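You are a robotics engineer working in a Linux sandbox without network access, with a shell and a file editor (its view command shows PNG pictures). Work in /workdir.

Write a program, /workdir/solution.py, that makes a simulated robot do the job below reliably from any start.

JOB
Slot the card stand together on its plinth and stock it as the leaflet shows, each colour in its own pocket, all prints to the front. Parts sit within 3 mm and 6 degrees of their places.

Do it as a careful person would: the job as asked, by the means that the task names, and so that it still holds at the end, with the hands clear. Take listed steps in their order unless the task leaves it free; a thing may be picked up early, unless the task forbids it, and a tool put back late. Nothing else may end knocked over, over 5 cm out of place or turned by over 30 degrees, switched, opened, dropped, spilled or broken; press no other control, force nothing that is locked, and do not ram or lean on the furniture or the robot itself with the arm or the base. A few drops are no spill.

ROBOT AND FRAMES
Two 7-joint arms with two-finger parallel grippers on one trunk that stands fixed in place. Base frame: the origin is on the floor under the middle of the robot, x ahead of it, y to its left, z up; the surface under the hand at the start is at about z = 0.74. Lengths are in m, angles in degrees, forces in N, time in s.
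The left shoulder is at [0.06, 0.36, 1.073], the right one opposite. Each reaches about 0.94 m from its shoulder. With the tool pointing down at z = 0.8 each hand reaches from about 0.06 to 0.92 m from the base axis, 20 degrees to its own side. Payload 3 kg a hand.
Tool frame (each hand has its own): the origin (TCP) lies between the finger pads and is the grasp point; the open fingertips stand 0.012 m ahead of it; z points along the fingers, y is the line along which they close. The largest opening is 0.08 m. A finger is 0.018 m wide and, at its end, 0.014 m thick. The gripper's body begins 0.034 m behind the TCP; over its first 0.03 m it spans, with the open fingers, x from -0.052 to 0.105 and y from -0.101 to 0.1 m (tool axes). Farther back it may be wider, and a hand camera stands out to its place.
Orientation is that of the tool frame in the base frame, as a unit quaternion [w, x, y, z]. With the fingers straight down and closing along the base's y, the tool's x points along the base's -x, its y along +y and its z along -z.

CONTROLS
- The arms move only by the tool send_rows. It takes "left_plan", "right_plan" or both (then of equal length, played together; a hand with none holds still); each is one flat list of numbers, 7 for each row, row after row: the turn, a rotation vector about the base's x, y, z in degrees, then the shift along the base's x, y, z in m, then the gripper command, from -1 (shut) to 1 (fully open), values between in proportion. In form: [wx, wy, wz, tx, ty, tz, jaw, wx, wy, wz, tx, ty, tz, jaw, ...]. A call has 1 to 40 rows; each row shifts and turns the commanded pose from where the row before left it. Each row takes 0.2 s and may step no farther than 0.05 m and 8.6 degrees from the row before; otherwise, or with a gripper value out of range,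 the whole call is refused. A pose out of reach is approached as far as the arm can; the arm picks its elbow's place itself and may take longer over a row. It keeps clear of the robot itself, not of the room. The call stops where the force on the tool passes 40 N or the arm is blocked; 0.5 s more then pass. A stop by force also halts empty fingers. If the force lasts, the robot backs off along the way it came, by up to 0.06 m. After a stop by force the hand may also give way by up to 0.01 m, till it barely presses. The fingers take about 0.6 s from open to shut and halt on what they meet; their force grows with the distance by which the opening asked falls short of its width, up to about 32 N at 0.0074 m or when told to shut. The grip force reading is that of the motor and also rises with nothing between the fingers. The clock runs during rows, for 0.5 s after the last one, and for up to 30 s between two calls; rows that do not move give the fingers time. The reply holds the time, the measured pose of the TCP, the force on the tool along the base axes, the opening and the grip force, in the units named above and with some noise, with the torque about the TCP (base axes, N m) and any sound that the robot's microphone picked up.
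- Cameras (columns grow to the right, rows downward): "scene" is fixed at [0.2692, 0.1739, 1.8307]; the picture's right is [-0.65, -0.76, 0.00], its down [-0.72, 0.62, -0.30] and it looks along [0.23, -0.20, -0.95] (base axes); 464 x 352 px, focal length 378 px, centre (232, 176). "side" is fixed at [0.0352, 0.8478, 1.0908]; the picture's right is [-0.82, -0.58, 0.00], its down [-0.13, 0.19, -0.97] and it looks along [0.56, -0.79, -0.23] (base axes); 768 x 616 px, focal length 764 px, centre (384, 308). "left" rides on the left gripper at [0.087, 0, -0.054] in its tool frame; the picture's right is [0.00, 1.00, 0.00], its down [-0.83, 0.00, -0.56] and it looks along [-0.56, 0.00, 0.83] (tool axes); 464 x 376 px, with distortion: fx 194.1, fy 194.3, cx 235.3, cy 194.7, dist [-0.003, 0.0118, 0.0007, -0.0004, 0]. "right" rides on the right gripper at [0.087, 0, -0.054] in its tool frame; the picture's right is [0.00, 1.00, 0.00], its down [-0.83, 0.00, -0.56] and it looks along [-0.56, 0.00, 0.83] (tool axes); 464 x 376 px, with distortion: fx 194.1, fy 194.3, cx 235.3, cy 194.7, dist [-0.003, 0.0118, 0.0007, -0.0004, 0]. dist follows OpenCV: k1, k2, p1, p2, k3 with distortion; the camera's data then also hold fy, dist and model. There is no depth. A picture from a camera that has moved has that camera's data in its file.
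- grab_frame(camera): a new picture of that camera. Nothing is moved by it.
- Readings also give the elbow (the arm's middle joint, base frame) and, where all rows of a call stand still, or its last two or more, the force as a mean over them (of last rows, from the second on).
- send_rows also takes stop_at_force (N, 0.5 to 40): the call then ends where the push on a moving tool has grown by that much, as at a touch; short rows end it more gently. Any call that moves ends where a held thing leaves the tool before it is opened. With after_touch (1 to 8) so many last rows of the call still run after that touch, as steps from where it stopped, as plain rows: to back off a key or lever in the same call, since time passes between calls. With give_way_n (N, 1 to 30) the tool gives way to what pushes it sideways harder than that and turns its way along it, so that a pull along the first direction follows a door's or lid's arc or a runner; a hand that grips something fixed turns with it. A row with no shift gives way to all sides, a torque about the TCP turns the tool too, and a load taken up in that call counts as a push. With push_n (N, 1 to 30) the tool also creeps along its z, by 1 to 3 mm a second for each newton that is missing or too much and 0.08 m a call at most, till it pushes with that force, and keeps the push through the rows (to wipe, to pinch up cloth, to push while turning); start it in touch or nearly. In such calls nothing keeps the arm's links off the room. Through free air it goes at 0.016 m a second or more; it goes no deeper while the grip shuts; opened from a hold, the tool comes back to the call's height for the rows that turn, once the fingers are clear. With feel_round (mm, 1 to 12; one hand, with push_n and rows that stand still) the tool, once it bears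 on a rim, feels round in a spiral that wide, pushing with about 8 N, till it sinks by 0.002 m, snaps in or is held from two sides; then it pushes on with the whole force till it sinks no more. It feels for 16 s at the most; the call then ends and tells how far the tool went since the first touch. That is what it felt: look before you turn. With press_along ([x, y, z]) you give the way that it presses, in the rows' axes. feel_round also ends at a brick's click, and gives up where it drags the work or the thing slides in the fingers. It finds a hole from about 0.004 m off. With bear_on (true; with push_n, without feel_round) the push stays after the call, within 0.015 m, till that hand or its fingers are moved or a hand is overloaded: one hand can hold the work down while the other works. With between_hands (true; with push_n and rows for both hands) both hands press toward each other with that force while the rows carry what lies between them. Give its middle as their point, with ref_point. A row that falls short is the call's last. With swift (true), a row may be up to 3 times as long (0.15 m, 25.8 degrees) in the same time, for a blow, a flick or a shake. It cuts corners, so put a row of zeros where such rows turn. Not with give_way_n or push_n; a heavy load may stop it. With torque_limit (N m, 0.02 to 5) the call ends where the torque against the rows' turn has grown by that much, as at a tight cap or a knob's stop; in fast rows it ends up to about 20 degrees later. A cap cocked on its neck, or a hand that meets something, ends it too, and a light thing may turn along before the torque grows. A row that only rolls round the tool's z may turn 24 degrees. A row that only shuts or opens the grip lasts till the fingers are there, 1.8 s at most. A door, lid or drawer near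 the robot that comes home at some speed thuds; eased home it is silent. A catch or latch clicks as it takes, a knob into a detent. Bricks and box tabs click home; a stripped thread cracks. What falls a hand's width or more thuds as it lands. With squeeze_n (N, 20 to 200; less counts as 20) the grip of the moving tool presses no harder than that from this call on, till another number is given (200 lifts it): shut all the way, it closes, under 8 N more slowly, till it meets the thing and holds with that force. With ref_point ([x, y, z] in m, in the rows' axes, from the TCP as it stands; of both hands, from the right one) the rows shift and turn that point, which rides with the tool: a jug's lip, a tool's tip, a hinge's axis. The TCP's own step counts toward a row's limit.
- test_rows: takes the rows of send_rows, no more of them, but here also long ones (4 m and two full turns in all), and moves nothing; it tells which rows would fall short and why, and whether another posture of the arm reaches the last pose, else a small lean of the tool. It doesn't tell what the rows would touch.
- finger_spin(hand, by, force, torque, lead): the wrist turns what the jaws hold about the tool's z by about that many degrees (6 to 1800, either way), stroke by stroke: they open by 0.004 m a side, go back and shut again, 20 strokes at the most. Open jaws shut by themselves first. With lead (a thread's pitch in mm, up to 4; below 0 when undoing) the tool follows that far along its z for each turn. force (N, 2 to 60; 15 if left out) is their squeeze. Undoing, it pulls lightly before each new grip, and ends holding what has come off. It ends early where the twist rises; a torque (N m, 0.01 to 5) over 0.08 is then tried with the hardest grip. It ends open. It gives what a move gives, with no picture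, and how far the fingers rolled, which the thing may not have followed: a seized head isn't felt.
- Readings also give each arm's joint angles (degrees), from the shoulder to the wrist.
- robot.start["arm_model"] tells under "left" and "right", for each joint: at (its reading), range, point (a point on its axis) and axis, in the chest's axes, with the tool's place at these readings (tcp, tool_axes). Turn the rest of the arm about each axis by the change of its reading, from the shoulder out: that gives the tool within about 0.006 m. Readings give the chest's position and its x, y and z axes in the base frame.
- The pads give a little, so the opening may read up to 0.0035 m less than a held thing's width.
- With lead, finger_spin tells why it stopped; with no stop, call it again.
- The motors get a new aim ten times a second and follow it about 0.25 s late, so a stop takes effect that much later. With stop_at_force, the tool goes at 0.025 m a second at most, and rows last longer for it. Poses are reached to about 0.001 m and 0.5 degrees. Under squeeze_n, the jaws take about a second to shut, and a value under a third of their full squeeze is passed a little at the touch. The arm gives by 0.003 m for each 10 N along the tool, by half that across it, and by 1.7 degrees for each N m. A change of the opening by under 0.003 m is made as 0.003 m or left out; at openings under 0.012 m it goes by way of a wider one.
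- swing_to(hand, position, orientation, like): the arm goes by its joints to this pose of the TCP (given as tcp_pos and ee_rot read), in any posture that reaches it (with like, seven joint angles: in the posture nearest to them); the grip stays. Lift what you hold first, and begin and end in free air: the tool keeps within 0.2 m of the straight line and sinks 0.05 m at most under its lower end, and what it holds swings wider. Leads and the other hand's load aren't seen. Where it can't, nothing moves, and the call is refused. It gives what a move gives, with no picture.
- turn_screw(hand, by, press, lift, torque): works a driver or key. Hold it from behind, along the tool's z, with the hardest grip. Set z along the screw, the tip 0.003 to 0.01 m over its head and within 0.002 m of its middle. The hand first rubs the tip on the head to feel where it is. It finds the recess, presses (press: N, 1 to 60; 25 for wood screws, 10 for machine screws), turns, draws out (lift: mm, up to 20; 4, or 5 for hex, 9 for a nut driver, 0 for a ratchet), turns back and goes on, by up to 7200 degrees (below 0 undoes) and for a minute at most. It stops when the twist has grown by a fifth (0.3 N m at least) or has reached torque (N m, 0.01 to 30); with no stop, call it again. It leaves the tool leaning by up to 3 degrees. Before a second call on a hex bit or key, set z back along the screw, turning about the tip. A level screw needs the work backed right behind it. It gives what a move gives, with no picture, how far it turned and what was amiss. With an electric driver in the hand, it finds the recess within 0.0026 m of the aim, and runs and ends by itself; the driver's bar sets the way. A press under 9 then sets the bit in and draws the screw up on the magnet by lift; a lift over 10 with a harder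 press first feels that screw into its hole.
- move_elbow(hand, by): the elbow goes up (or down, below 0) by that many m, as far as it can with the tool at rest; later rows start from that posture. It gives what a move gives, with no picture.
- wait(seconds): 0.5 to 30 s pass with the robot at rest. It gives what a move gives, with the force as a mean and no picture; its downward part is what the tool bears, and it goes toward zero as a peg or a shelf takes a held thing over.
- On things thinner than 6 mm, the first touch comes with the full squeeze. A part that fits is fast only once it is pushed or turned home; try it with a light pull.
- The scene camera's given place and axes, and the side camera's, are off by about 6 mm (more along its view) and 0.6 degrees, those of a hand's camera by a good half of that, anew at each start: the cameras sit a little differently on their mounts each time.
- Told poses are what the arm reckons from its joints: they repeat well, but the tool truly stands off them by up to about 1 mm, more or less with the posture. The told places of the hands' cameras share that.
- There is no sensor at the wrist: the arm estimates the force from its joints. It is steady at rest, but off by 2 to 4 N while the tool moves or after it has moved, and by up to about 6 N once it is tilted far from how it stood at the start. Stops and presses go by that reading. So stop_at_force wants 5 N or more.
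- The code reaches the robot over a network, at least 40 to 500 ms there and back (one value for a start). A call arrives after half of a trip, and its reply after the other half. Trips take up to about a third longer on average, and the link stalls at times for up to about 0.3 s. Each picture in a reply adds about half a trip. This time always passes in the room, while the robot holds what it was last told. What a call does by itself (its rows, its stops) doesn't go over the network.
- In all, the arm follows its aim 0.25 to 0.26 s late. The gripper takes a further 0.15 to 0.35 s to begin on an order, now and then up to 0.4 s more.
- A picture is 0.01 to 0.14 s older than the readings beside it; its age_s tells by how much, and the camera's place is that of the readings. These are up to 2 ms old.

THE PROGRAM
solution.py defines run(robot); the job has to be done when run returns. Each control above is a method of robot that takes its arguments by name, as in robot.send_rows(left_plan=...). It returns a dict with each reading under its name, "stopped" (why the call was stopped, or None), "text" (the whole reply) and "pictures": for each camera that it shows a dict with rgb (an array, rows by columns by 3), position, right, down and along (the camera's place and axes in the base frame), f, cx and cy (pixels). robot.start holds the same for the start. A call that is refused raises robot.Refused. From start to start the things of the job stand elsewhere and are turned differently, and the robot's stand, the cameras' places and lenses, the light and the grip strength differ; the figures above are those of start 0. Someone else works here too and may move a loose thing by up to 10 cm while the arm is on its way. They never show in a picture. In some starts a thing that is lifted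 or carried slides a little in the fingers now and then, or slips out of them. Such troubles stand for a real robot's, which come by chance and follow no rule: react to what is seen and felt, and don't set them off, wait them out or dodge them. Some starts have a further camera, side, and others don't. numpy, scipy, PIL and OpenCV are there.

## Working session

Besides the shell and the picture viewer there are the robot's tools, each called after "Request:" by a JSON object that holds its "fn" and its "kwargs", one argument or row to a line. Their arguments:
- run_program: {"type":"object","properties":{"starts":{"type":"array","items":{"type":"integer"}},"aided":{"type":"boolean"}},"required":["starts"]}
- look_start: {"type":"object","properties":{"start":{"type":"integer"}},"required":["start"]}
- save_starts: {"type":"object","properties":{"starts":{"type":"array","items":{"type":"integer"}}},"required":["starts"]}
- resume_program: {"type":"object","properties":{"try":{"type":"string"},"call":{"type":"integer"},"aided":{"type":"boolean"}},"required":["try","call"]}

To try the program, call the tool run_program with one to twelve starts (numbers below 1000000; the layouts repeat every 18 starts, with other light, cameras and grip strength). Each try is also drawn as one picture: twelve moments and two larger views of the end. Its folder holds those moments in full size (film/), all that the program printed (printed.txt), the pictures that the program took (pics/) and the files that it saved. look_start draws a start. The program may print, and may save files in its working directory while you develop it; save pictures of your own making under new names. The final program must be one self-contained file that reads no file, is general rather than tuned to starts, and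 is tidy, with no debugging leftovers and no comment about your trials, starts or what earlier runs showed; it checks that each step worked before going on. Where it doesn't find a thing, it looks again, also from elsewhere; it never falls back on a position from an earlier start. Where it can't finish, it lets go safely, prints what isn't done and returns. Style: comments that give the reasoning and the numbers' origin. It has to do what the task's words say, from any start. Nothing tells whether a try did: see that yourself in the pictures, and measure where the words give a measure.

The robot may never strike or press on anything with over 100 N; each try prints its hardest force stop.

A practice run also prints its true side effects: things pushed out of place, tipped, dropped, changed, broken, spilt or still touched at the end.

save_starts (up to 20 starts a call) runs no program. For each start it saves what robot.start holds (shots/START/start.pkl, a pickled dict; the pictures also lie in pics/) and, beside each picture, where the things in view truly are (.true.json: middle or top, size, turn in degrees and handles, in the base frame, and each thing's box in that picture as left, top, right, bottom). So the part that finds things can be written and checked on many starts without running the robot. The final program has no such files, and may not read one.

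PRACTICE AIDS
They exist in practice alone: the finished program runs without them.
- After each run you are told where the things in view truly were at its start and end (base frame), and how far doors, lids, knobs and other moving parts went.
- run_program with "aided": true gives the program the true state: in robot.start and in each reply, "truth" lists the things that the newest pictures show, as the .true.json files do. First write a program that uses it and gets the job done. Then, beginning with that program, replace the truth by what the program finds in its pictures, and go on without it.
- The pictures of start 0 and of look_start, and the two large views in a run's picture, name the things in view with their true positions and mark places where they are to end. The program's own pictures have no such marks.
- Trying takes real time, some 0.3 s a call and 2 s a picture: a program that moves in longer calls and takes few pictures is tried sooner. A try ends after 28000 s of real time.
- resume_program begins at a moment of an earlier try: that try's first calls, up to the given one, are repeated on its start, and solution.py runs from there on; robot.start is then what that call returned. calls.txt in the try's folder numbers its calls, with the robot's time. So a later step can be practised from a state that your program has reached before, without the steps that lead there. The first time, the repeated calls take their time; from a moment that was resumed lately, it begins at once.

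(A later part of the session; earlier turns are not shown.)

```bash
cd /workdir && cat src/i_watch.py
```

```text
# ---------------------------------------------------------------- knowing where things are

# Places on the table (x, y to the arm's own side) and the tool's tilt for each. Seen from 0.44 m
# they cover all that the arms reach, and every place there from several sides.
SWEEP = ((0.45, 0.1, 5), (0.67, 0.02, 0), (0.71, 0.2, 15), (0.67, 0.48, 15), (0.46, 0.36, 8), (0.34, 0.45, 25))
ON_TABLE = spread((10, 10, 0), (0, 0, 3))  # a thing that lies flat, roughly placed
IN_RACK = spread((0.8, 0.8, 0.3), 0.4)     # the play between the rack's posts
MOUNT = spread(4, 0.5)                     # a hand camera's told place, from the task
STAND = spread(0.4, 0.06)                  # the arm's own error, from posture to posture
STAND_PLAY = spread((1.5, 1.5, 0.3), (0.05, 0.05, 0.7))  # the loose plinth, from look to look
BASE_PLAY = spread((2, 2, 0.3), (0.1, 0.1, 1))           # the same for a quick check in any view


def seat_play(thing):
    """How far a part that rests in its place can be off, by the room round it."""
    if thing.shape is PACK:
        return spread((2, 2, 0.05), (1, 0.5, 1.5))
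    return spread((1.5 if thing.shape is SHELF else 0.4, 0.4, 0.05), 0.5)


def levelled(thing):
    """A thing's pose, turned about its middle so that its most nearly level face is level."""
    up, middle = thing.T[2, :3], pose(thing.shape.middle)
    tilt = Rotation.align_vectors([up], [np.sign(up) * (abs(up) == abs(up).max())])[0]
    return thing.T @ middle @ pose(axes=tilt.as_matrix()) @ inv(middle)


class StandMoved(Trouble):
    """The plinth is not where it was last measured."""


class Watch(Cell):
    """Finds the things and keeps track of them."""

    stock = None  # the packs, in the order of the pockets

    def sweep(self, yaw):
        views = []
        for arm in self.arms[::-1]:
            self.park(self.other(arm))
            for x, y, tilt in SWEEP:
                tool = viewing(np.array([x, y * arm.model.side, TABLE]), yaw, tilt, 0.44)
                with contextlib.suppress(NoWay):
                    if arm.model.solve(tool)[1][0] > 0:
                        self.travel(arm, tool)
                        views.append(self.shoot(arm))
        return views

    def calibrate(self, views):
        """Fits the plinth and the cameras' true places on the hands to close views from all sides."""
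        plinth, scene = self.scene.plinth, self.scene.known()
        free = {plinth: ON_TABLE, **{arm.mount: MOUNT for arm in self.arms}}
        trials, guess = [], plinth.local
        for yaw in (0, 90, 180, 270):  # close views settle which side is the front
            for link in free:
                link.local = guess @ turn("z", yaw) if link is plinth else np.eye(4)
            sight = fit(views, [plinth], free, scene, (14, 12, 10, 8, 8, 6, 6, 4, 4, 3, 2, 1.5))
            trials.append((sight[plinth][0], yaw, [link.local for link in free]))
        for link, local in zip(free, max(trials)[2]):
            link.local = local
        free.update({plinth: spread(0.5, 0.1), **{view.stand: STAND for view in views}})
        if fit(views, [plinth], free, scene, (2, 1.5, 1.5))[plinth][0] < 0.7:
            raise Trouble("the plinth is not where it was first seen")

    def survey(self, yaw):
        """Finds everything anew, with the cameras turned by `yaw` for the first look round."""
        scene = self.scene = Scene()
        self.unseen = 270  # the leaflet
        views = self.sweep(yaw)
        if not (scene.find_plinth(views) and scene.find_leaflet(views)):
            raise Trouble("the plinth or the leaflet is not in sight")
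        self.unseen = 120  # a cheek in the rack
        close = []
        for arm in self.arms:
            self.park(self.other(arm))
            close += self.look_round(arm, outline(scene.plinth), 0.21, 4)
        self.calibrate(close)
        views += close
        if not scene.find_rack(views):
            raise Trouble("the rack is not in sight")
        for thing in scene.packs + scene.shelves:
            if not scene.find_loose(thing, views):
                views += self.sweep(yaw + 40)
                if not scene.find_loose(thing, views):
                    raise Trouble(f"the {thing.name} is not in sight")
        scene.find_tray(views)
        scene.find_leaflet(views)
        scene.find_table(views)
        self.unseen = 0
        close = self.look_round(self.arm_for(scene.rack.T[:3, 3]), outline(scene.rack), 0.3, 2)
        # All things in all views at once pin the cameras down better than the plinth alone does.
        bases = [scene.plinth, scene.rack, *scene.shelves, *scene.packs]
        fit(views + close, bases + scene.racked,
            {**dict.fromkeys(bases, spread((3, 3, 0.3), (0.05, 0.05, 1.5))), **{arm.mount: MOUNT for arm in self.arms},
             **{view.stand: STAND for view in views + close}}, scene.known())
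        self.stock = scene.read_map(views) or self.read_map_closely()
        return views

    def read_map_closely(self):
        leaflet = self.scene.leaflet
        cells = put(leaflet.T, np.array([[x, -1, z] for x, z in MAP_CELLS]) * MM)
        views = self.look_round(self.arm_for(cells[0]), cells, 0.25, 3)
        stock = self.scene.find_leaflet(views) and self.scene.read_map(views)
        if not stock:
            raise Trouble("the leaflet's map cannot be read")
        return stock

    def still_there(self, thing, views, play, enough=0.55, refit=True):
        """Fits a thing, with what rides on it, near its last pose. Says whether it is there,
        or None if the views show too little of it to tell."""
        before = thing.local
        sight = fit(views, self.scene.family(thing), {thing: play}, self.scene.known()).values()
        there = share_of(sight) > enough if sum(count for _, count in sight) >= 25 else None
        if not (there and refit):
            thing.local = before
        return there

    def share(self, thing, views, play):
        """Fits a part, and returns the share of its edges that the views then bear out."""
        return fit(views, [thing], {thing: play}, self.scene.known(), (4, 3, 1.5))[thing][0]

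    def best_guess(self, thing, views, play, rivals, rival_play):
        """Fits a part from its pose and from rival ones. A rival has to do clearly better,
        since labels, creases and shadows bear out some of a wrong pose too."""
        to_beat, best = self.share(thing, views, play) + 0.13, thing.local
        for thing.local in rivals if to_beat < 1 else ():
            now = self.share(thing, views, rival_play)
            if now > to_beat:
                to_beat, best = now, thing.local
        thing.local = best

    def find_in_seat(self, thing, views):
        """A shelf or a pack may have been pushed along. A flat part may hang on its slot's rim,
        or lie along its slot a little, with one end on the rim and the other one in."""
        offsets, play = [shift(5), shift(-5)], seat_play(thing)
        if thing in self.scene.racked:
            along = np.eye(3)[int(thing.shape is CHEEK)]
            tilt = np.cross(along, [0, 0, 1]) * 5.5 * MM / (thing.shape.high @ along)
            offsets = [shift(z=10.5)] + [from_twist(np.r_[side * along * mm * MM + [0, 0, 5.5 * MM], side * tilt])
                                         for side in (1, -1) for mm in (2, 7)]
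            play = play + spread(2 * along, np.sign(abs(tilt)))
        self.best_guess(thing, views, seat_play(thing), [thing.local @ T for T in offsets], play)

    def loose_things(self):
        return [thing for thing in self.scene.shelves + self.scene.packs + self.scene.racked
                if thing.local is not None and thing.parent is None]

    def arm_for(self, place):
        """The arm to look at a place: the one on that side, unless it has a part in its hand."""
        near = self.left if place[1] > 0.1 else self.right
        return self.other(near) if self.load(near) else near

    def look_about(self, place, distance):
        """Three views of the table round a place, from above anything that may stand there."""
        span = distance - 0.18  # of the table that a view takes in, to either side
        around = np.insert(grid(place[:2, None] + [-span, 1.1 * span], span / 2), 2, TABLE + 0.025, axis=2)
        self.unseen = 120
        try:
            return self.look_round(self.arm_for(place), around.reshape(-1, 3), distance, 3)
        finally:
            self.unseen = 0

    @staticmethod
    def lose(thing):
        if thing.local is not None:
            thing.last, thing.local, thing.parent, thing.read = thing.T, None, None, False

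    def search(self, thing):
        """Finds a thing that has left its place: first close by, then all over the table."""
        self.lose(thing)
        place = put(thing.last, thing.shape.middle)
        region = np.clip(place[:2, None] + [-0.16, 0.16], *np.array(Scene.REGION).T[..., None])
        for distance in (0.3, 0.22):
            views = self.look_about(place, distance)
            self.review_bases(views)
            if self.fell_home(thing, views):
                return self.settle(thing, views)
            finds = [(self.share(thing, views, spread(0.3, 0.3)), thing.local)
                     for find in (self.scene.find_loose, self.scene.find_outline)
                     if find(thing, views, region, (0.02, 0.06, 0.1, 0.15))]
            if finds:
                thing.local = max(finds, key=lambda found: found[0])[1]
                return self.settle(thing, views)
        for views in map(self.sweep, (0, 40)):
            if self.scene.find_loose(thing, views, heights=(0.03, 0.08)):
                return self.settle(thing, views)
        raise Trouble(f"the {thing.name} is not to be found")

    def settle(self, thing, views):
        """Mends what a fit leaves open for a flat part: which way round it is, and the tilt and
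        height of one that lies, since a pinch has only 2 mm to spare. Unless the views speak
        against it, such a part rests on what is known to be under it."""
        if self.lies(thing):
            fitted = best = thing.T
            to_beat = self.share(thing, views, spread(0.3, 0.3)) - 0.15
            for rim in (3, 0):  # its outer 3 mm may bear on a thing, or only touch its side
                thing.local = self.rested(thing, fitted, rim)
                now = self.share(thing, views, self.play_of(thing, 3))
                if now > to_beat:
                    to_beat, best = now + 0.03, self.rested(thing, thing.T, rim)
            thing.local = best
        if thing.shape is SIGN or thing.shape in BOARDS and thing.parent is None:
            self.scene.orient(thing, views)

    def lies(self, thing):
        """Whether it is a loose flat part, within 25 degrees of level."""
        return thing in self.scene.racked and not thing.parent and abs(thing.T[2, :3] @ thing.shape.across) > 0.9

    def rested(self, thing, T, rim):
        """The pose near T in which a lying part has its middle as low as the ground lets it.
        Ground up to 6 mm above its underside counts, as a fit may be that much too low."""
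        points, normals = thing.shape.skin(4)
        points = points[normals @ T[2, :3] < -0.8 * np.linalg.norm(normals, axis=1)]
        round_them = points[:, None] + np.r_[np.eye(3), -np.eye(3)] * (1 - thing.shape.across) * rim * MM
        inner = (Solids([(thing.shape.boxes, np.eye(4))]).to_points(round_them).min(2) < 0.1 * MM).all(1)
        points = put(T, points[inner])
        middle = points.mean(0)
        drops = self.obstacles(thing, self.scene.leaflet).drops(points + [0, 0, 6 * MM]) - 6 * MM
        # Each point sinks by the middle's share and by the slope along x and y.
        sink, a, b = linprog([-1, 0, 0], np.c_[np.ones(len(points)), (points - middle)[:, :2]], drops,
                             bounds=(None, None)).x
        return pose(middle) @ from_twist([0, 0, -sink, -b, a, 0]) @ pose(-middle) @ T

    def fell_home(self, thing, views):
        """Among parts of its own colour only its edges show a part, so its seat is tried by those."""
        plinth = self.scene.plinth
        if thing.seat is not None and np.linalg.norm((plinth.T @ thing.seat - thing.last)[:2, 3]) < 0.03:
            thing.local, thing.parent = thing.seat, plinth
            self.find_in_seat(thing, views)
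            if self.still_there(thing, views, seat_play(thing), 0.7) and self.scene.colour_fits(thing, views):
                return True
            thing.local, thing.parent = None, None
        return False

    def search_base(self, base):
        """Finds the plinth or the rack anew, and returns how far it has moved (mm or degrees)."""
        before = base.T
        if not any(self.scene.find_base(base, self.look_about(before[:3, 3], distance)) for distance in (0.34, 0.42)):
            raise Trouble(f"the {base.name} is not to be found")
        return max(apart(before, base.T))

    def review_bases(self, views):
        """Finds the rack or the plinth anew if the views miss it; returns how far one has moved."""
        moved = 0
        for base in (self.scene.rack, self.scene.plinth):
            if self.still_there(base, views, BASE_PLAY, 0.45, refit=False) is False:
                moved = max(moved, self.search_base(base))
        return moved

    def review(self, views, *but):
        """Things may have been moved: looks for each that the views miss in its place."""
        self.review_bases(views)
        for thing in self.loose_things():
            if thing not in but and self.still_there(thing, views, spread(2, 2), refit=False) is False:
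                self.inspect(thing, self.arm_for(thing.T[:3, 3]))

    def play_of(self, thing, mm):
        """How far a part may be from where it was last seen: `mm` if nothing holds it."""
        if thing.parent is self.scene.rack:
            return IN_RACK
        if self.lies(thing):  # the ground has settled its tilt and height
            return spread(np.where(thing.shape.across, 0.02, mm), np.where(thing.shape.across, mm, 0.02))
        return seat_play(thing) if thing.parent else spread(mm, mm)

    def inspect(self, thing, arm):
        """Close views of a thing, and its pose from them."""
        for attempt in range(3):
            if thing in self.scene.racked:
                # Seen edge-on, a flat part would not show where it stands along its slot.
                normal = thing.T[:3, :3] @ thing.shape.across
                views = self.look_round(arm, outline(thing), 0.2, 1 if thing.parent and not attempt else 2,
                                        lambda d: min(abs(d @ normal), 0.5))
            else:
                views = self.look_round(arm, outline(thing), 0.18, 2)
            if thing.parent is self.scene.plinth:
                self.find_in_seat(thing, views)
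            # Its dark slot bears out half the edges of a sign that has toppled.
            enough = 0.68 if thing.shape is SIGN and thing.parent is self.scene.plinth else 0.55
            # Deep shade hides a colour, but then nearly all of the edges have to show.
            if (self.still_there(thing, views, self.play_of(thing, 4) if thing.parent else spread(4, 4), enough)
                    and (self.scene.colour_fits(thing, views) or self.still_there(thing, views, spread(0.3, 0.3), 0.9))):
                self.settle(thing, views)
                return views + (self.read_label(thing, arm, views) if thing.shape is PACK else [])
            if attempt or not (thing.parent and self.search_base(thing.parent) > 1.2):
                self.search(thing)
        raise Trouble(f"the {thing.name} does not show clearly")

    def read_label(self, pack, arm, views):
        """Settles which way round a pack is, if need be with more views, which it returns."""
        self.scene.read_print(pack, views)
        more = []
        while not pack.read and len(more) < 2 and pack.T[2, 1] < 0.5:  # no view gets under a pack
            front = -pack.T[:3, 1]
            marks = put(pack.T, np.array([[x, -14, z] for x in (-15, 15) for z in (-30, 22, 38)]) * MM)
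            more.append(self.look_at(arm, marks, 0.15 + 0.04 * len(more), lambda d: 3 * min(d @ front, 0.75)))
            self.still_there(pack, views + more, spread(1, 1))
            self.scene.read_print(pack, views + more)
        return more
```

```bash
cd /workdir && sed -n 1,420p src/j_job.py
```

```text
# ---------------------------------------------------------------- handling the parts

STAND_OFF = 55  # mm before a grasp; no part reaches more than 30 mm past the TCP toward the palm
TOUCH = 9       # N; the force reading strays by 4 N, one way or the other as the arm turns back
DRAG = 7        # N; just more than the force reading can be off
DRAG_STAGE = 0.024  # two such stages still leave a thing within the task's 5 cm of its place
HOME = 7.5      # mm; a part that hangs on an edge is at least 10 mm too high
# Where a part meets an edge it is tapped down at these offsets (mm, across and along its slot).
# A slot leaves 0.4 mm on either side, and the pictures are good to 1 mm, at worst to 3 mm.
RIM_TAPS = ((0.8, 0), (-0.8, 0), (0, 0), (1.6, 0), (-1.6, 0), (0, 1), (0, -1), (0.8, 1), (-0.8, -1),
            (0.8, -1), (-0.8, 1), (2.4, 0), (-2.4, 0))
NOTCH_TAPS = tuple((0, side * along) for along in (0.9, 1.8, 2.7, 3.6, 0.4, 1.3, 2.2) for side in (1, -1))


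class Hands(Watch):
    """Picks parts up, sets them down and fits them into the stand."""

    def __init__(self, robot):
        super().__init__(robot)
        self.snags = []  # parts, and the ways that they would not be dragged

    def approach(self, arm, before, tool):
        try:
            self.travel(arm, before, tool)
        except (NoWay, Bump):
            self.setbacks.append((arm, tool))
            raise

    def pick(self, thing, move, views):
        arm, grasp = move.arm, move.grasp
        self.approach(arm, back(thing.T @ grasp.T, STAND_OFF), thing.T @ grasp.T)
        self.setbacks.append((arm, thing.T @ grasp.T))  # until the grasp has worked
        view = self.shoot(arm)
        play = self.play_of(thing, 1.5)
        if (self.still_there(thing, [view], play, refit=False) is False
                or not self.still_there(thing, views + [view], play)):
            raise Trouble(f"the {thing.name} has been moved")
        tool = thing.T @ grasp.T
        arm.jaws(move.opening)
        arm.line(back(tool, 40))
        deeper = self.reach_in(thing, move, tool)
        self.grip(thing, move)
        self.setbacks.pop()
        thing.local = shift(z=-deeper) @ inv(grasp.T)
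        arm.line(raised(arm.aim, 40), step=10)
        self.check_hold(thing)

    @staticmethod
    def reach_in(thing, move, tool):
        """The last stretch to a grasp. A pinch goes as deep as the ground allows, up to 4 mm more;
        returns how much that was."""
        arm, pinch = move.arm, move.grasp.pinch
        touched = arm.line(back(tool, -4 * pinch), step=5 - 2 * pinch, stop_at_force=TOUCH - 2 * pinch)
        deeper = pinch * (inv(tool) @ arm.tool)[2, 3] / MM
        if touched and (not pinch or deeper < -3):
            raise Trouble(f"the fingers met something at the {thing.name}")
        if pinch:  # the fingertips are to skim the ground, not drag it
            arm.line(back(arm.aim, max((inv(tool) @ arm.aim)[2, 3] / MM - deeper, 0.5)))
        return deeper

    @staticmethod
    def grip(thing, move):
        """Packs are cartons and get the softest grip; the rest is solid and needs a firm one."""
        arm = move.arm
        arm.grasp, arm.lifted = move.grasp, -arm.tool[2, :3]
        arm.jaws(0, squeeze_n=20 if thing.shape is PACK else 200)
        if not arm.holds:
            raise Trouble(f"the fingers missed the {thing.name}")
        thing.attach(arm)

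    @staticmethod
    def check_hold(thing):
        if not thing.parent.holds:
            raise Trouble(f"the {thing.name} has slipped out")

    def recover(self):
        """After a trouble: notes what has left the hands, and takes them up and clear."""
        for arm in self.arms:
            load = self.load(arm)
            # The robot may report a slip only now, as a stop of the first move.
            with contextlib.suppress(Trouble):
                if load and not arm.holds:
                    self.lose(load)
                    arm.jaws(min(arm.grasp.width + 10, 80))
                    arm.line(raised(arm.aim, 50), step=15)
                elif (load or arm.opening) and self.room_to_things(arm, arm.joints, self.obstacles())[0] > 12:
                    continue
                elif load:
                    lifts = [raised(arm.aim, mm) for mm in range(10, 140, 10)]
                    room = self.room_to_things(arm, arm.model.solve(lifts, arm.joints)[0], self.obstacles())
                    arm.line(lifts[np.argmax(room > 12)], step=8)
                else:
                    arm.jaws(max(arm.opening, min(arm.gap + 10, 80)))
                    arm.line(back(arm.aim, STAND_OFF), step=10)

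    @staticmethod
    def grip_play(thing, height=0.03):
        """The pads fix a part across the fingers; between them it can shift and turn. Its height
        keeps to the guess, since one rim of a 5 mm edge is easily taken for the other.
        A pinch fixes nothing so well."""
        if thing.parent.grasp.pinch:
            return spread(2, 2.5)
        across, upward = abs(thing.local[1, :3]) > 0.7, abs(thing.T[2, :3]) > 0.7
        # Of the sign little more than its foot shows, which hardly tells a shift from a tilt.
        mm, degrees, height = (1.5, 1.2, 0.8) if thing.shape is SIGN else (2.5, 3, height)
        return spread(np.select([across, upward], [0.4, height], mm), np.where(across, degrees, 0.25))

    def find_in_hand(self, thing, views):
        """A part can turn between the pads, and slide by more than a fit spans: as far as the
        fingers reach over it, the way its weight pulls now or did when it was lifted."""
        arm, slides = thing.parent, [turn("y", 7), turn("y", -7)]
        for down in np.unique(np.round([-arm.tool[2, :3], arm.lifted], 1), axis=0):
            slides += [shift(*down * [mm, 0, mm]) for mm in (5.5, 11, 16.5, 21, 25, 29, -5.5)]
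        # The sign's dark slot would pass for its foot; feel_foot sees to that part.
        rivals = [slide @ thing.local for slide in slides if thing.shape is not SIGN]
        if arm.grasp.pinch and thing.shape is not SIGN:
            # Its weight may swing a pinched part far down; caught by a notch, it also twists.
            twists = range(-18, 19, 6) if arm.grasp.spare else [0]
            way = -np.sign(put(inv(arm.grasp.T), thing.shape.middle)[0])
            rivals += [shift(z=10) @ turn("y", way * droop) @ turn("z", twist) @ shift(z=-10) @ inv(arm.grasp.T)
                       for droop in range(0, 61, 6) for twist in twists]
        self.best_guess(thing, views, self.grip_play(thing), rivals, self.grip_play(thing, 1))

    def feel_foot(self, sign, goal):
        """A touch on the plinth, just before the sign's slot, tells how far it has slid down."""
        arm = sign.parent
        spot = self.scene.plinth.T @ shift(4, -5, SLOT_DEPTH) @ goal @ inv(sign.local)
        arm.line(raised(spot, 20))
        self.lower(arm, spot)
        slid = (arm.tool[2, 3] - spot[2, 3]) / MM + 0.5  # the pads stay pressed by 0.5 mm
        if slid > 2:
            sign.local = inv(arm.tool) @ raised(sign.T, -slid)
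        arm.line(raised(arm.aim, 8))

    def measure(self, thing, arms):
        """Fits the stand and a part at it to a picture from each hand, the one that holds first."""
        plinth, views = self.scene.plinth, [self.shoot(arm) for arm in arms]
        held = thing.parent in self.arms
        seated = [part for part in self.scene.family(plinth) if part is not plinth and part is not thing]
        before = {part: part.local for part in seated + [plinth]}
        free = {plinth: STAND_PLAY, thing: self.grip_play(thing) if held else seat_play(thing),
                **{view.stand: spread(1, 0.15) for view in views[1:]},
                **{part: spread(0.3, 0.2) for part in seated}}
        sight = fit(views, [plinth, thing] + seated, free, self.scene.known())
        if sight[thing][0] < 0.85:
            (self.find_in_hand if held else self.find_in_seat)(thing, views)
            sight = fit(views, [plinth, thing] + seated, free, self.scene.known(), (2, 1.5, 1.5))
        for part in seated:
            part.local = before[part]
        if share_of([sight[part] for part in before]) < 0.55:
            plinth.local = before[plinth]
            raise StandMoved("the stand is not as it was")
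        if sight[thing][0] < 0.5:
            raise Trouble(f"the {thing.name} is not as it should be")
        return views

    def heights(self, thing, goal):
        """How far (mm) above its seat a part clears all of the stand, and the rim of its slot."""
        plinth, lifts = self.scene.plinth, np.arange(0, 130)
        stand = solids_of(self.scene.family(plinth))
        over = stand.clearance(thing.shape.boxes, [plinth.T @ shift(0, 0, lift) @ goal for lift in lifts])
        aside = stand.clearance(thing.shape.boxes, [plinth.T @ shift(2, -4.5, lift) @ goal for lift in lifts])
        return lifts[np.argmax(over > 6 * MM)], lifts[np.argmax(aside > 0)]

    def post_watcher(self, thing, tools):
        """The holding hand sees the part edge-on; the other one looks across its fingers.
        Returns the arms whose cameras see the part."""
        arm, across = thing.parent, tools[0][:3, 1]
        marks = outline(thing, tools[0] @ thing.local)
        far_out = abs((marks - marks.mean(0)) @ np.cross(across, [0, 0, 1]))
        try:
            self.look_at(self.other(arm), marks[far_out >= np.median(far_out)], 0.18,
                         lambda d: 2 * min(abs(d @ across), 0.65), arm.model.solve(tools, arm.joints)[0])
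        except NoWay:
            return [arm]
        return [arm, self.other(arm)]

    @staticmethod
    def lower(arm, tool):
        """Down till the part bears on something, which should be at this pose of the tool.
        The arm gives by 3 mm before the force tells. Says whether it did."""
        if arm.line(raised(tool, -7), step=2, stop_at_force=TOUCH):
            return True
        arm.line(tool)
        return False

    def tap_in(self, thing, taps, depth):
        """Taps a part that has met an edge down at one offset after another, till it sinks."""
        arm = thing.parent
        stuck, (along, across) = arm.aim, self.scene.plinth.T[:3, :2].T
        if thing.shape is CHEEK:
            along, across = across, along
        for a, b in taps:
            spot = pose((a * across + b * along) * MM) @ stuck
            arm.line(raised(arm.aim, 4), raised(spot, 4), raised(spot, 2))
            self.lower(arm, raised(spot, -depth))
            if arm.tool[2, 3] < stuck[2, 3] - 4 * MM:
                break

    def insert(self, thing, move):
        arm, plinth = move.arm, self.scene.plinth
        goal = inv(plinth.T) @ move.goal
        clear, rim = self.heights(thing, goal)
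        foot = np.array([thing.shape.low, thing.shape.low * [-1, -1, 1]])  # two opposite corners
        nudge, home = np.zeros(3), HOME

        def tool(up, rearward=0.0):
            return plinth.T @ shift(0, rearward, up) @ goal @ pose(nudge) @ inv(thing.local)

        def errors():
            return put(inv(plinth.T @ goal) @ thing.T, foot) - foot

        def height():
            return errors()[:, 2].max() / MM

        self.approach(arm, tool(max(clear + 15, 100)), tool(0))
        self.check_hold(thing)
        if self.still_there(plinth, [self.shoot(arm)], BASE_PLAY, refit=False) is False:
            raise StandMoved("the stand has been moved")
        arm.line(tool(clear + 15))
        arms = self.post_watcher(thing, [tool(rim), tool(0), tool(clear + 15), back(tool(0), STAND_OFF)])
        self.measure(thing, arms)
        if thing.shape is SIGN:
            self.feel_foot(thing, goal)
        else:
            # Risers and boards behind a part rise higher than those before it, so it keeps shy of them.
            arm.line(tool(clear + 10, -1.5))
            if arm.line(tool(rim + 8, -1.5), step=4, stop_at_force=TOUCH):
                arm.line(raised(arm.aim, 6))
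        for _ in range(4):
            self.measure(thing, arms)
            arm.line(tool(height()), tool(height() - 1.5))
            if not self.lower(arm, tool(0)) or height() > 2.5:
                self.measure(thing, arms)
            tilt = np.diff(errors()[:, 2])[0]
            if thing.shape is PACK:
                # A pack has 3.5 mm of room on either side, and turns in its soft grip on what it meets.
                nudge[0] -= np.clip(tilt, -2.5 * MM, 2.5 * MM)
            elif abs(tilt) < 4 * MM:
                # A board first enters the cheeks' notches, and then its own have to meet the cheeks.
                stages = [(RIM_TAPS, home, np.inf)]
                if thing in self.scene.boards:
                    stages = [(RIM_TAPS, BOARD_NOTCH + 7, np.inf), (NOTCH_TAPS, home, BOARD_NOTCH + 7)]
                for taps, low, high in stages:
                    if low < height() < high:
                        # Once it has hung, it must come clearly lower than that to count as home.
                        home = min(home, height() - 3)
                        self.tap_in(thing, taps, height())
            if height() < home:
                break
            arm.line(raised(arm.aim, max(rim + 8 - errors()[:, 2].min() / MM, 6)), step=5)
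        else:
            raise Trouble(f"the {thing.name} does not go in")
        # Let go, it sinks straight down and stands level; a slot leaves it no play to speak of.
        settled = goal @ pose(errors().mean(0) * [1, 1, 0] * (thing not in self.scene.racked))
        self.let_go(thing, move, plinth)
        thing.local = settled
        views = self.measure(thing, arms)
        for _ in range(2):
            off = (thing.T - plinth.T @ goal)[:3, 3] * [1, 1, 0]
            if thing in self.scene.racked or np.linalg.norm(off) < 1.4 * MM:
                break
            self.centre(thing, move, off)
            views = self.measure(thing, arms)
        return views

    def centre(self, thing, move, off):
        """Takes a part again just as it was let go, and moves it back by what it stands off its seat.
        Across the fingers the pads do about half of that by themselves."""
        arm, centred = move.arm, inv(thing.parent.T) @ pose(-off) @ thing.T
        self.reach_in(thing, move, back(arm.aim, -STAND_OFF))
        self.grip(thing, move)
        across = arm.aim[:3, 1]
        tool = pose(across * (off @ across) / 2 - off) @ arm.aim
        arm.line(raised(arm.aim, 5), raised(tool, 5))
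        self.lower(arm, tool)
        self.let_go(thing, move, self.scene.plinth)
        thing.local = centred

    def drag(self, thing, move):
        arm, tool = move.arm, thing.T @ move.grasp.T
        self.approach(arm, raised(tool, STAND_OFF), tool)
        if self.still_there(thing, [self.shoot(arm)], self.play_of(thing, 1.5), refit=False) is False:
            raise Trouble(f"the {thing.name} has been moved")
        arm.jaws(0)
        arm.line(raised(tool, 12))
        if not arm.line(raised(tool, -9), step=1, stop_at_force=TOUCH - 2):
            self.setbacks.append((arm, tool))
            raise Trouble(f"the fingers missed the {thing.name}")
        way = put(move.goal - thing.T, thing.shape.middle) * [1, 1, 0]
        # A part may catch on the rack or the plinth and take that along, so there it goes by stages.
        bases = solids_of([self.scene.rack, self.scene.plinth])
        staged = bases.clearance(thing.shape.boxes, thing.T)[0] < 16 * MM  # the rack's posts are 14 mm high
        stage = way * min(DRAG_STAGE / np.linalg.norm(way), 1) if staged else way
        # The robot keeps up a light push, and so follows the part down off whatever it rests on.
        arm.line(arm.aim, arm.aim, pose(stage) @ arm.aim, step=2.5, push_n=DRAG)
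        thing.local, arm.aim = pose(stage) @ thing.T if staged else move.goal, arm.tool
        arm.line(raised(arm.aim, STAND_OFF), step=15)
        if staged and self.review_bases(self.look_about(arm.tool[:3, 3], 0.3)) > 10:
            self.snags.append((thing, way / np.linalg.norm(way)))

    def set_down(self, thing, move):
        arm = move.arm

        def tool(up):
            return raised(move.goal, up) @ inv(thing.local)

        self.approach(arm, tool(35), tool(0))
        self.check_hold(thing)
        # A flat part stands only if it is put down within 2 degrees of upright. A grasp keeps it
        # truer than pictures tell; after a pinch it takes two of them.
        if move.grasp.pinch:
            arms = self.post_watcher(thing, [tool(35), tool(0), back(tool(0), STAND_OFF)])
            self.find_in_hand(thing, [self.shoot(each) for each in arms])
        elif thing not in self.scene.racked:
            self.find_in_hand(thing, [self.shoot(arm)])
        arm.line(tool(30))
        if not self.lower(arm, tool(0)):
            self.lower(arm, tool(-8))
        self.let_go(thing, move, None)
        thing.local[2, 3] = move.goal[2, 3]  # however it hung in the fingers, it now stands on the ground

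    def let_go(self, thing, move, base):
        self.check_hold(thing)
        move.arm.jaws(move.release)
        thing.attach(base)
        move.arm.line(back(move.arm.aim, STAND_OFF), step=15)


# ---------------------------------------------------------------- planning the moves

# In the plinth's frame: what the finished stand takes up, and where the hands work at it.
STAND_SPACE = boxes_mm([[-104, 104, -92, 92, 1, 200]])
WORK_SPACE = boxes_mm([[-150, 150, -270, 110, -16, 200]])
LEAN = 9  # degrees; three times what a cheek needs to keep leaning one way


class Planner(Hands):
    """Works out which arm is to move which part, by which grasp, and where to."""

    def rate(self, arm, tools, widths, obstacles, plays):
        """For tool poses round a part: a cost (infinite if the hand cannot come, open and lift there)
        and the best opening, which exceeds the part's width by one of the `plays`."""
        costs, openings = np.full(len(tools), np.inf), np.zeros(len(tools))
        steep = steep_enough(tools)
        for width, play in itertools.product(np.unique(widths), plays):
            opening, some = min(width + play, 80), np.nonzero(steep & (widths == width))[0]
            room = np.full(len(some), 40.0)
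            for gap, stage in ((opening, tools), (width, tools), (opening, back(tools, 18)),
                               (opening, back(tools, 45)), (opening, raised(tools, 30))):
                if len(some):
                    room = np.minimum(room, obstacles.clearance(hand_boxes(gap), stage[some], 0.012) / MM)
                    some, room = some[room > 1], room[room > 1]
            cost = 3 / room + 3 / (opening - width)
            better = cost < costs[some]
            costs[some[better]], openings[some[better]] = cost[better], opening
        some = np.nonzero(costs < np.inf)[0]
        if len(some):
            postures, reach = arm.model.solve(tools[some])
            balls, radii = arm.model.balls(postures)
            free = (obstacles.to_points(balls).min(2) - radii).min(1) > 0.01
            # Rows go well only near the usual posture: on the arm's own side, the elbow up.
            across = -arm.model.side * tools[some, 1, 3]
            odd = 8 * np.maximum(across - 0.15, 0) + np.maximum(abs(postures[:, 2]) / DEG - 25, 0) / 15
            for stage in (back(tools[some], STAND_OFF), raised(tools[some], 100)):
                postures, there = arm.model.solve(stage, postures)
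                reach = np.minimum(reach, there)
                if (across > 0.1).any():
                    free &= self.room_between(arm, postures, self.parked[self.other(arm)]) > 10
            effort = 6 / np.maximum(reach, 3) + 1.5 * (1 + tools[some, 2, 2]) + odd
            costs[some] += np.where(free & (reach > 3), effort, np.inf)
        return costs + self.dislike(arm, tools), openings

    def moves(self, arm, thing, start, goals, obstacles):
        """The moves of a part from `start` to one of the goals in one grasp, the best first.
        Without a start, the arm has the part in its hand."""
        if start is None:
            grasps = [arm.grasp._replace(T=inv(thing.local), cost=0)] if thing.parent is arm else []
        else:
            # Upright, a flat part is pinched only in order to lay it down.
            toppled = min(start[2, 2], goals[0][2, 2]) < 0.95
            grasps = grasps_for(thing.shape) + pinches_for(thing.shape) * int(toppled)
        holds = np.array([g.T for g in grasps]).reshape(-1, 4, 4)
        widths = np.array([g.width + g.spare for g in grasps])
        goals = np.asarray(goals)
        suits = steep_enough(goals[:, None] @ holds).any(0)
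        costs, openings = np.where(suits, [g.cost for g in grasps], np.inf), np.zeros(len(grasps))
        if start is not None:
            more, openings[suits] = self.rate(arm, start @ holds[suits], widths[suits], obstacles, (18, 10, 6))
            costs[suits] += more
        best = [i for i in np.argsort(costs)[:max(3000 // len(goals), 24)] if costs[i] < np.inf]
        if not best:
            return []
        pairs = np.array(list(itertools.product(best, range(len(goals)))))
        more, releases = self.rate(arm, goals[pairs[:, 1]] @ holds[pairs[:, 0]], widths[pairs[:, 0]], obstacles, (10, 6))
        total = costs[pairs[:, 0]] + more
        return [Move(total[k], arm, grasps[pairs[k, 0]], goals[pairs[k, 1]], openings[pairs[k, 0]], releases[k])
                for k in np.argsort(total) if total[k] < np.inf]

    def options(self, thing, start, goals, obstacles):
        """For each goal that one grasp can reach, the best move of either arm; the best first."""
        best = {}
        for move in sorted((m for arm in self.arms for m in self.moves(arm, thing, start, goals, obstacles)),
                           key=lambda move: move.cost):
            best.setdefault(move.goal.tobytes(), move)
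        return list(best.values())

    def spots(self, thing, margin, brief):
        """Places with much room round them, `margin` inside or outside the tray's edge. The nearer
        to the plinth the better, since both arms reach well there; but where the hands have to work
        a part may stay only for a `brief` stop."""
        scene = self.scene
        places = np.insert(grid(Scene.REGION, 0.015).reshape(-1, 2), 2, TABLE + 0.01, axis=1)
        places = places[scene.on_table(places) > 0.09]
        room = np.minimum(solids_of(scene.known(thing, scene.tray)).to_points(places).min(1),
                          Solids([(WORK_SPACE, scene.plinth.T)]).to_points(places).min(1) + 0.04 + brief)
        inside, far = scene.on_tray(places), np.linalg.norm(places - scene.plinth.T[:3, 3], axis=1)
        places[:, 2] = TABLE + TRAY.high[2] * (inside > 0)
        score = np.minimum(room, 0.13) + 0.3 * np.minimum(abs(inside), 0.07) + 0.25 * (1 - far)
        score[(abs(inside) < margin) | (room < 0.7 * margin + 0.02)] = 0
```

```bash
cd /workdir && sed -n 420,815p src/j_job.py
```

```text
        score[(abs(inside) < margin) | (room < 0.7 * margin + 0.02)] = 0
        chosen = []
        while len(chosen) < 7 and score.any():
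            chosen.append(places[score.argmax()])
            score[np.linalg.norm(places - chosen[-1], axis=1) < 0.11] = 0
        return chosen

    def leaning(self, cheek):
        """A cheek topples from a tilt of 3 degrees, and the jolt of being let go can give it that.
        In these poses it stands on the rack, with its rear post leaning on the end of a board
        (under the rounded corner); a finger can then pass between the boards to its third step."""
        poses = [board.T @ turn("z", end) @ shift(101 + (height - 6) * np.tan(LEAN * DEG), 0, 0.4)
                 @ turn("y", -LEAN) @ turn("z", way) @ shift(y=-59)
                 for board, height in zip(self.scene.boards, BOARD_HEIGHT) if board.parent is self.scene.rack
                 for end in (0, 180) for way in (0, 180)]
        return [T for T in poses if self.obstacles(cheek).clearance(cheek.shape.boxes, raised(T, 8))[0] > 0]

    def rest_poses(self, thing, turns, brief):
        """Poses for a part to be left in, level and clear of everything."""
        scene, obstacles, poses = self.scene, self.obstacles(thing, self.scene.tray), []
        for rest in resting(thing.shape, *turns):
            leaning = self.leaning(thing) if thing.shape is CHEEK and rest[2, 2] > 0.9 else []
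            if leaning:
                poses += leaning
                continue
            margin = max(put(rest, thing.shape.corners)[:, :2].max(0).min() + 0.012, 0.03)
            spots = self.spots(thing, margin, brief)
            if brief and thing in scene.racked and rest[2, 2] < 0.1:  # there may still be room on the plinth
                spots += list(put(scene.plinth.T, np.array([[-25, 0, 0], [25, 0, 0]]) * MM))
            for spot, yaw in itertools.product(spots, range(0, 360, 30)):
                T = pose(spot) @ turn("z", yaw + heading(scene.tray.T)) @ rest
                inside = scene.on_tray(put(T, thing.shape.corners))
                level = inside.min() > 0 if scene.on_tray(spot[None])[0] > 0 else inside.max() < -0.01
                if level and obstacles.clearance(thing.shape.hull, raised(T, 12))[0] > 10 * MM:
                    poses.append(T)
        return poses

    @staticmethod
    def toppled(thing):
        """The turns that put a part on a side on which it stays."""
        axes = {PACK: "xy", CHEEK: "y"}.get(thing.shape, "x")
        return [turn(axis, angle) for axis in axes for angle in (90, -90)]

    def route(self, thing, start, goals, obstacles, stops):
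        """The cost of getting a part to a goal with so many stops to regrasp it, and the first move.
        At the last stop it stands upright; at the one before it may lie on any side."""
        if stops == 0:
            return next(((move.cost, move) for move in self.options(thing, start, goals, obstacles)), (np.inf, None))
        rests, routes = self.rest_poses(thing, [np.eye(4)] if stops == 1 else self.toppled(thing), True), []
        for move in (self.options(thing, start, rests, obstacles) if rests else [])[:12 * stops]:
            routes.append((move.cost + self.route(thing, move.goal, goals, obstacles, stops - 1)[0], move))
            if sum(cost < np.inf for cost, _ in routes) == 3:
                break
        return min(routes, key=lambda route: route[0], default=(np.inf, None))

    def start_of(self, thing):
        return None if thing.parent in self.arms else thing.T

    def first_move(self, thing, goals, *without):
        """The first move of the shortest good route, or None."""
        obstacles, start = self.obstacles(thing, *without), self.start_of(thing)
        direct, move = self.route(thing, start, goals, obstacles, 0)
        if thing.shape is PACK and not thing.read and thing.T[2, 2] < 0.9:
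            direct = np.inf  # stood up first, it can be read
        if move is None and thing.shape in BOARDS and thing.T[2, 2] < 0.95:
            return self.meeting(thing, goals, obstacles) or self.aside(thing, *without)
        # Beyond a cost of 5, a grasp is close to what the arm or the gaps allow. A flat part
        # topples easily, so it is put down only for more cause.
        for stops in (1, 2) if direct > 5 + 3 * (thing in self.scene.racked) else ():
            cost, other = self.route(thing, start, goals, obstacles, stops)
            if min(cost, direct) < np.inf:
                return move if direct < cost - 1 else other
        return move

    def meeting(self, board, goals, obstacles):
        """A pinched board cannot be stood up, as the hand would have to lie level. This move holds it
        out in mid-air, tilted half way, for the other hand to take. None if there is no such move."""
        places = [pose([0.52, y, MID_AIR]) @ turn("z", yaw) @ turn("x", tilt) @ pose(-board.shape.middle)
                  for y in (-0.07, 0.07) for yaw in range(0, 360, 30) for tilt in (50, -50, 58, -58)]
        routes = []
        for move in self.options(board, self.start_of(board), places, obstacles):
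            posture = move.arm.model.solve(move.goal @ move.grasp.T)[0][0]
            take = self.taking(self.other(move.arm), board, move.goal, posture, goals, obstacles, 15)
            routes += [(move.cost + take.cost, move)] if take else []
            if len(routes) == 4:
                break
        return min(routes, key=lambda route: route[0], default=(0, None))[1]

    def taking(self, arm, board, start, other_posture, goals, obstacles, room):
        """The move by which an arm takes a board from the other one, `room` mm clear of that."""
        moves = [move for move in self.moves(arm, board, start, goals, obstacles) if not move.grasp.pinch]
        if not moves:
            return None
        tools = start @ np.array([move.grasp.T for move in moves])
        postures = arm.model.solve(tools)[0]
        rooms = np.min([self.room_between(arm, stage, other_posture, board)
                        for stage in (postures, arm.model.solve(back(tools, 90), postures)[0])], 0)
        return next((move for move, mm in zip(moves, rooms) if mm > room), None)

    def aside(self, thing, *without):
        """A move that gets a part out of the way, or None."""
        obstacles = self.obstacles(thing, *without)
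        for turns in ([np.eye(4)], self.toppled(thing), [turn("y", 180)]):
            rests = [T for T in self.rest_poses(thing, turns, False) if apart(T, thing.T)[0] > 50 or thing.parent]
            for move in self.options(thing, self.start_of(thing), rests, obstacles) if rests else []:
                return move
        if thing.parent in self.arms:  # however it hangs, it can be let down on open ground
            rests = [raised(T, 8) for T in self.rest_poses(thing, [DOWN @ thing.local], False)]
            for move in self.options(thing, None, rests, obstacles) if rests else []:
                return move
        return None

    def slides(self, thing):
        """Poses that a part can slide to, 20 to 160 mm along the table, without meeting anything.
        Once it is clear of all that could prop it up, it lies flat on the table."""
        obstacles, flat, found = Solids(self.standing(thing)), levelled(thing), []
        flat[2, 3] += TABLE - put(flat, thing.shape.corners)[:, 2].min()
        for way in (turn("z", yaw)[:3, 0] for yaw in range(0, 360, 20)):
            if any(part is thing and way @ snag > 0.55 for part, snag in self.snags):
                continue
            shifts = np.array([pose(way * mm * MM) for mm in range(0, 170, 10)])
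            room = obstacles.clearance(thing.shape.boxes, raised(shifts @ thing.T, 3))
            inside = self.scene.on_table(put(thing.T, thing.shape.middle) + shifts[:, :3, 3])
            free = (room > min(room[0], 0) - MM) & (inside >= min(inside[0], 0.05))
            shifts = shifts[:np.argmin(np.r_[free, False])][2::2]
            clear = obstacles.clearance(thing.shape.boxes, shifts @ flat) > 3 * MM
            found += [T @ (flat if drops else thing.T) for T, drops in zip(shifts, clear)]
        return found

    def ease(self, thing, poses, obstacles):
        """For each pose of a part, how many of about 50 grasps the arms could get at."""
        grasps = [g for g in grasps_for(thing.shape) + pinches_for(thing.shape) if -(thing.T @ g.T)[2, 2] > STEEP]
        grasps = grasps[::len(grasps) // 100 * 2 + 1]
        tools = np.array([T @ grasp.T for T in poses for grasp in grasps]).reshape(-1, 4, 4)
        widths = np.tile([grasp.width + grasp.spare for grasp in grasps], len(poses))
        costs = np.array([self.rate(arm, tools, widths, obstacles, (10,))[0] for arm in self.arms])
        return (costs < np.inf).reshape(2, len(poses), len(grasps)).sum((0, 2))

    def dragging(self, thing):
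        """A move that drags a lying part to where it is easier to grasp, or None.
        Shut fingertips pressed on it, at its middle if may be, need far less room than any grasp."""
        points, normals = thing.shape.skin(12)
        top = points[normals @ thing.T[2, :3] > 0.75 * np.linalg.norm(normals, axis=1)]
        if thing.parent or thing.T[2, 2] > 0.7 or not len(top):
            return None
        obstacles, goals = self.obstacles(thing), np.array([thing.T] + self.slides(thing))
        ways = (goals - thing.T)[:, :3] @ np.r_[top.mean(0), 1]
        wanted = top.mean(0) + 0.25 * np.r_[np.zeros((1, 3)), np.eye(3), -np.eye(3)] * np.ptp(top, axis=0)
        spots = top[np.linalg.norm(top - wanted[:, None], axis=2).argmin(1)]
        tools = np.array([pose(spot) @ turn("z", yaw) @ turn("y", lean) @ back(DOWN, 12 + abs(lean) / 6)
                          for spot in put(thing.T, np.unique(spots, axis=0))
                          for yaw in range(0, 360, 20) for lean in (0, 20, -20)])
        off_middle = 100 * np.linalg.norm(put(inv(thing.T), tools[:, :3] @ [0, 0, 12 * MM, 1]) - spots[0], axis=1)
        # Each 0.1 m of the way has to be worth another grasp.
        gain = self.ease(thing, goals, obstacles) - 10 * np.linalg.norm(ways, axis=1)
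        for k in np.argsort(-gain)[:min((gain > gain[0]).sum(), 20)]:
            costs = np.array([sum(self.rate(arm, pose(share * ways[k]) @ tools, np.zeros(len(tools)),
                                            obstacles, (6,))[0] for share in (0, 0.33, 0.67, 1))
                              for arm in self.arms]) + off_middle
            if costs.min() < np.inf:
                arm, tool = np.unravel_index(costs.argmin(), costs.shape)
                return Move(0, self.arms[arm], Grasp(inv(thing.T) @ tools[tool], 0, 0), goals[k], 0, 0)
        return None

    def unblock(self, thing, plan, depth=2):
        """The part to move first, and its move: `plan` for the thing itself if that gives one,
        else a drag, else a move of a neighbour without which the plan would work."""
        move = plan() or self.dragging(thing)
        if move:
            return thing, move
        for blockers in self.neighbours(thing) if depth and thing.parent not in self.arms else ():
            if plan(*blockers):
                for other in blockers:
                    with contextlib.suppress(NoWay):
                        return self.unblock(other, functools.partial(self.aside, other), depth - 1)
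        raise NoWay(f"there is no way to grasp the {thing.name}")

    def neighbours(self, thing):
        """Groups of parts that may be in the way of a thing, the fewest and nearest first: loose ones,
        then those in the rack, then packs that are already in their pockets."""
        scene = self.scene
        places = [thing.T[:3, 3], scene.plinth.T[:3, 3]]
        racked = [part for part in scene.racked if part.parent is scene.rack]
        for parts in (self.loose_things(), racked, [pack for pack in scene.packs if pack.parent is scene.plinth]):
            others = sorted((other for other in parts if other is not thing),
                            key=lambda other: np.linalg.norm(other.T[:3, 3] - places, axis=1).min())
            for count in (1, 2, 3, 5):
                yield from itertools.combinations(others[:max(count, 5 - count)], min(count, len(others)) or 1)

    def next_move(self, thing, seat):
        """The part to move next so as to seat this one, and its move."""
        held = next((load for load in map(self.load, self.arms) if load), None)
        stand = Solids([(STAND_SPACE, self.scene.plinth.T)])
        strays = [other for other in self.loose_things()
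                  if other is not thing and stand.clearance(other.shape.boxes, other.T)[0] < 0]
        if held is thing or not (held or strays):
            return self.unblock(thing, functools.partial(self.first_move, thing, self.goals(thing, seat)))
        stray = held or max(strays, key=lambda other: other.T[2, 3])
        return self.unblock(stray, functools.partial(self.aside, stray))

    def goals(self, thing, seat):
        both_ways = thing in self.scene.boards + self.scene.shelves
        return [self.scene.plinth.T @ seat @ turn("z", yaw) for yaw in (0, 180)[:1 + both_ways]]


# ---------------------------------------------------------------- the job

class Job(Planner):
    def __init__(self, robot):
        super().__init__(robot)
        self.done = []  # parts and their seats

    def is_seated(self, thing, seat):
        """Within the task's 3 mm and 6 degrees, less what the pictures may be off."""
        middle = pose(thing.shape.middle)
        return thing.parent is self.scene.plinth and any(
            mm < 2.8 and degrees < 4.5 for mm, degrees in
            (apart(goal @ middle, thing.T @ middle) for goal in self.goals(thing, seat)))

    def advance(self, thing, seat):
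        """One move that brings a part nearer to its seat."""
        for lost in [part for part in self.scene.things if part.local is None]:
            self.search(lost)
        try:
            moved, move = self.next_move(thing, seat)
        except NoWay:
            if not any(map(self.load, self.arms)):  # things may not lie as they were last seen
                self.review(self.inspect(thing, self.arm_for(thing.T[:3, 3])), thing)
            moved, move = self.next_move(thing, seat)
        if moved.parent not in self.arms:
            views = self.inspect(moved, move.arm)
            self.review(views, moved)
            if self.is_seated(thing, seat):
                return
            seen, (moved, move) = moved, self.next_move(thing, seat)
            views = views if moved is seen else self.inspect(moved, move.arm)
            if not move.grasp.width:
                return self.drag(moved, move)
            self.pick(moved, move, views)
        if moved is thing and any(apart(move.goal, goal)[0] < 10 for goal in self.goals(thing, seat)):
            views = self.insert(thing, move)
            if thing.shape is PACK:
                self.read_label(thing, move.arm, views)
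            if thing.shape is SIGN:  # the hand that put it in hides most of it
                self.inspect(thing, move.arm)
            if thing in self.scene.racked and self.is_seated(thing, seat):
                # A slot leaves less play than the measurement has error.
                thing.local = min((seat, seat @ turn("z", 180)), key=lambda T: apart(T, thing.local)[1])
        elif put(move.goal, moved.shape.middle)[2] > MID_AIR - 0.01:
            self.hand_over(moved, move, self.goals(thing, seat))
        else:
            self.set_down(moved, move)

    def hand_over(self, board, move, goals):
        giver, taker = move.arm, self.other(move.arm)
        self.approach(giver, *[move.goal @ inv(board.local)] * 2)
        self.check_hold(board)
        views = [self.shoot(giver)] + self.look_round(
            taker, outline(board), 0.22, 2, lambda d: min(abs(d @ board.T[:3, 1]), 0.6), [giver.joints])
        self.find_in_hand(board, views)
        if not self.still_there(board, views, spread(2, 2)):
            raise Trouble(f"the {board.name} is not as it should be")
        take = self.taking(taker, board, board.T, giver.joints, goals, self.obstacles(board), 5)
        if not (take and self.go_round(taker, back(board.T @ take.grasp.T, 90),
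                                       taker.model.solve(board.T @ take.grasp.T)[0][0])):
            self.setbacks.append((giver, giver.tool))
            raise NoWay(f"the {taker.name} hand cannot get at the {board.name}")
        self.still_there(board, views + [self.shoot(taker)], spread(2, 2))
        taker.jaws(take.opening)
        self.check_hold(board)
        self.reach_in(board, take, board.T @ take.grasp.T)
        self.grip(board, take)
        board.local = inv(take.grasp.T)
        giver.jaws(giver.gap + 6)  # no wider, or the finger in the notch would push the board
        giver.line(back(giver.aim, 90), step=15)

    def put_away(self):
        for load in filter(None, map(self.load, self.arms)):
            self.set_down(*self.unblock(load, functools.partial(self.aside, load)))

    def attempt(self, step, *arguments):
        """Tries a step up to three times; there is nothing more to be done if it keeps failing."""
        for _ in range(3):
            try:
                return step(*arguments)
            except Trouble:
                self.recover()

    def install(self, thing, seat):
        troubles, thing.seat = [], seat
        for _ in range(30):
            try:
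                self.advance(thing, seat)
                if self.is_seated(thing, seat):
                    return
            except Trouble as trouble:
                troubles.append(str(trouble))
                repeats = troubles.count(str(trouble))
                self.recover()
                if len(troubles) >= 12 or repeats >= 6:
                    raise
                if isinstance(trouble, StandMoved):
                    self.attempt(self.search_base, self.scene.plinth)
                elif isinstance(trouble, Bump):
                    self.attempt(lambda: self.review(self.look_about(trouble.place, 0.3)))
                elif repeats % 2 == 0:  # the way the part is held may be to blame
                    self.attempt(self.put_away)
        raise Trouble(f"the {thing.name} does not come to sit in its place")

    def steps(self):
        """Parts and their seats in the leaflet's order. Where it leaves a choice, among the shelves
        and between the packs of a row, the one that is easiest to get at comes first."""
        scene, places = self.scene, seats()
        yield from zip(scene.cheeks + scene.boards, places)
        shelves = list(scene.shelves)
        for seat in places[8:5:-1]:
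            shelf, _ = self.easiest([(shelf, seat) for shelf in shelves])
            shelves.remove(shelf)
            yield shelf, seat
        yield scene.sign, places[9]
        for row in (0, 2, 4):
            pair = list(zip(self.stock[row:row + 2], places[10 + row:]))
            first = self.easiest(pair)
            yield from sorted(pair, key=lambda step: step[0] is not first[0])

    def easiest(self, steps):
        def cost(step):
            thing = step[0]
            return self.route(thing, thing.T, self.goals(*step), self.obstacles(thing), 0)[0]

        return min(steps, key=cost)

    def check_stand(self):
        """A last look at the whole stand from the front, and a closer one at what seems amiss."""
        plinth, views = self.scene.plinth, []
        front = -plinth.T[:3, 1]
        marks = np.concatenate([outline(thing) for thing in self.stock + [self.scene.sign]])
        for arm in self.arms:
            views += self.look_round(arm, marks, 0.24, 1, lambda d: 2 * min(d @ front, 0.6))
        parts = [thing for thing, _ in self.done]
        free = {plinth: STAND_PLAY, **{thing: spread(0.3, 0.2) for thing in parts},
                **{view.stand: spread(1, 0.15) for view in views}}
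        before = [thing.local for thing in parts]
        sight = fit(views, [plinth] + parts, free, self.scene.known())
        for thing, local in zip(parts, before):
            thing.local = local
        for thing in self.scene.shelves + self.stock:
            if sight[thing][1] > 25:
                self.find_in_seat(thing, views)
        for pack in self.stock:
            self.scene.read_print(pack, views)
        for thing, seat in self.done:
            if sight[thing][0] < 0.4 and sight[thing][1] > 40 or not self.is_seated(thing, seat):
                self.inspect(thing, self.arm_for(thing.T[:3, 3]))

    def unseated(self):
        return [(thing, seat) for thing, seat in self.done if not self.is_seated(thing, seat)]

    def build(self):
        for yaw in (0, 35, -35):
            try:
                self.survey(yaw)
                break
            except Trouble:
                self.recover()
                if yaw < 0:
                    raise
        for step in self.steps():
            self.install(*step)
            self.done.append(step)
        self.check_stand()
        for _ in range(12):  # to get at one part, others may have to come out again
            if not self.unseated():
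                return
            self.install(*self.unseated()[0])
        raise Trouble("parts keep coming out of their places")

    def left_over(self):
        scene = self.scene
        seated = [thing for thing, seat in self.done if self.is_seated(thing, seat)]
        return [thing.name for thing in scene.racked + scene.shelves + scene.packs if thing not in seated]

    def stand_clear(self):
        """Puts down what a hand still holds, and takes both hands away."""
        self.attempt(self.put_away)
        for arm in self.arms:
            self.attempt(self.park, arm)


def run(robot):
    job = Job(robot)
    try:
        job.build()
    except Trouble as trouble:
        print(f"Stopped, since {trouble}. Not done: {', '.join(job.left_over()) or 'the last check'}.")
    job.stand_clear()
```

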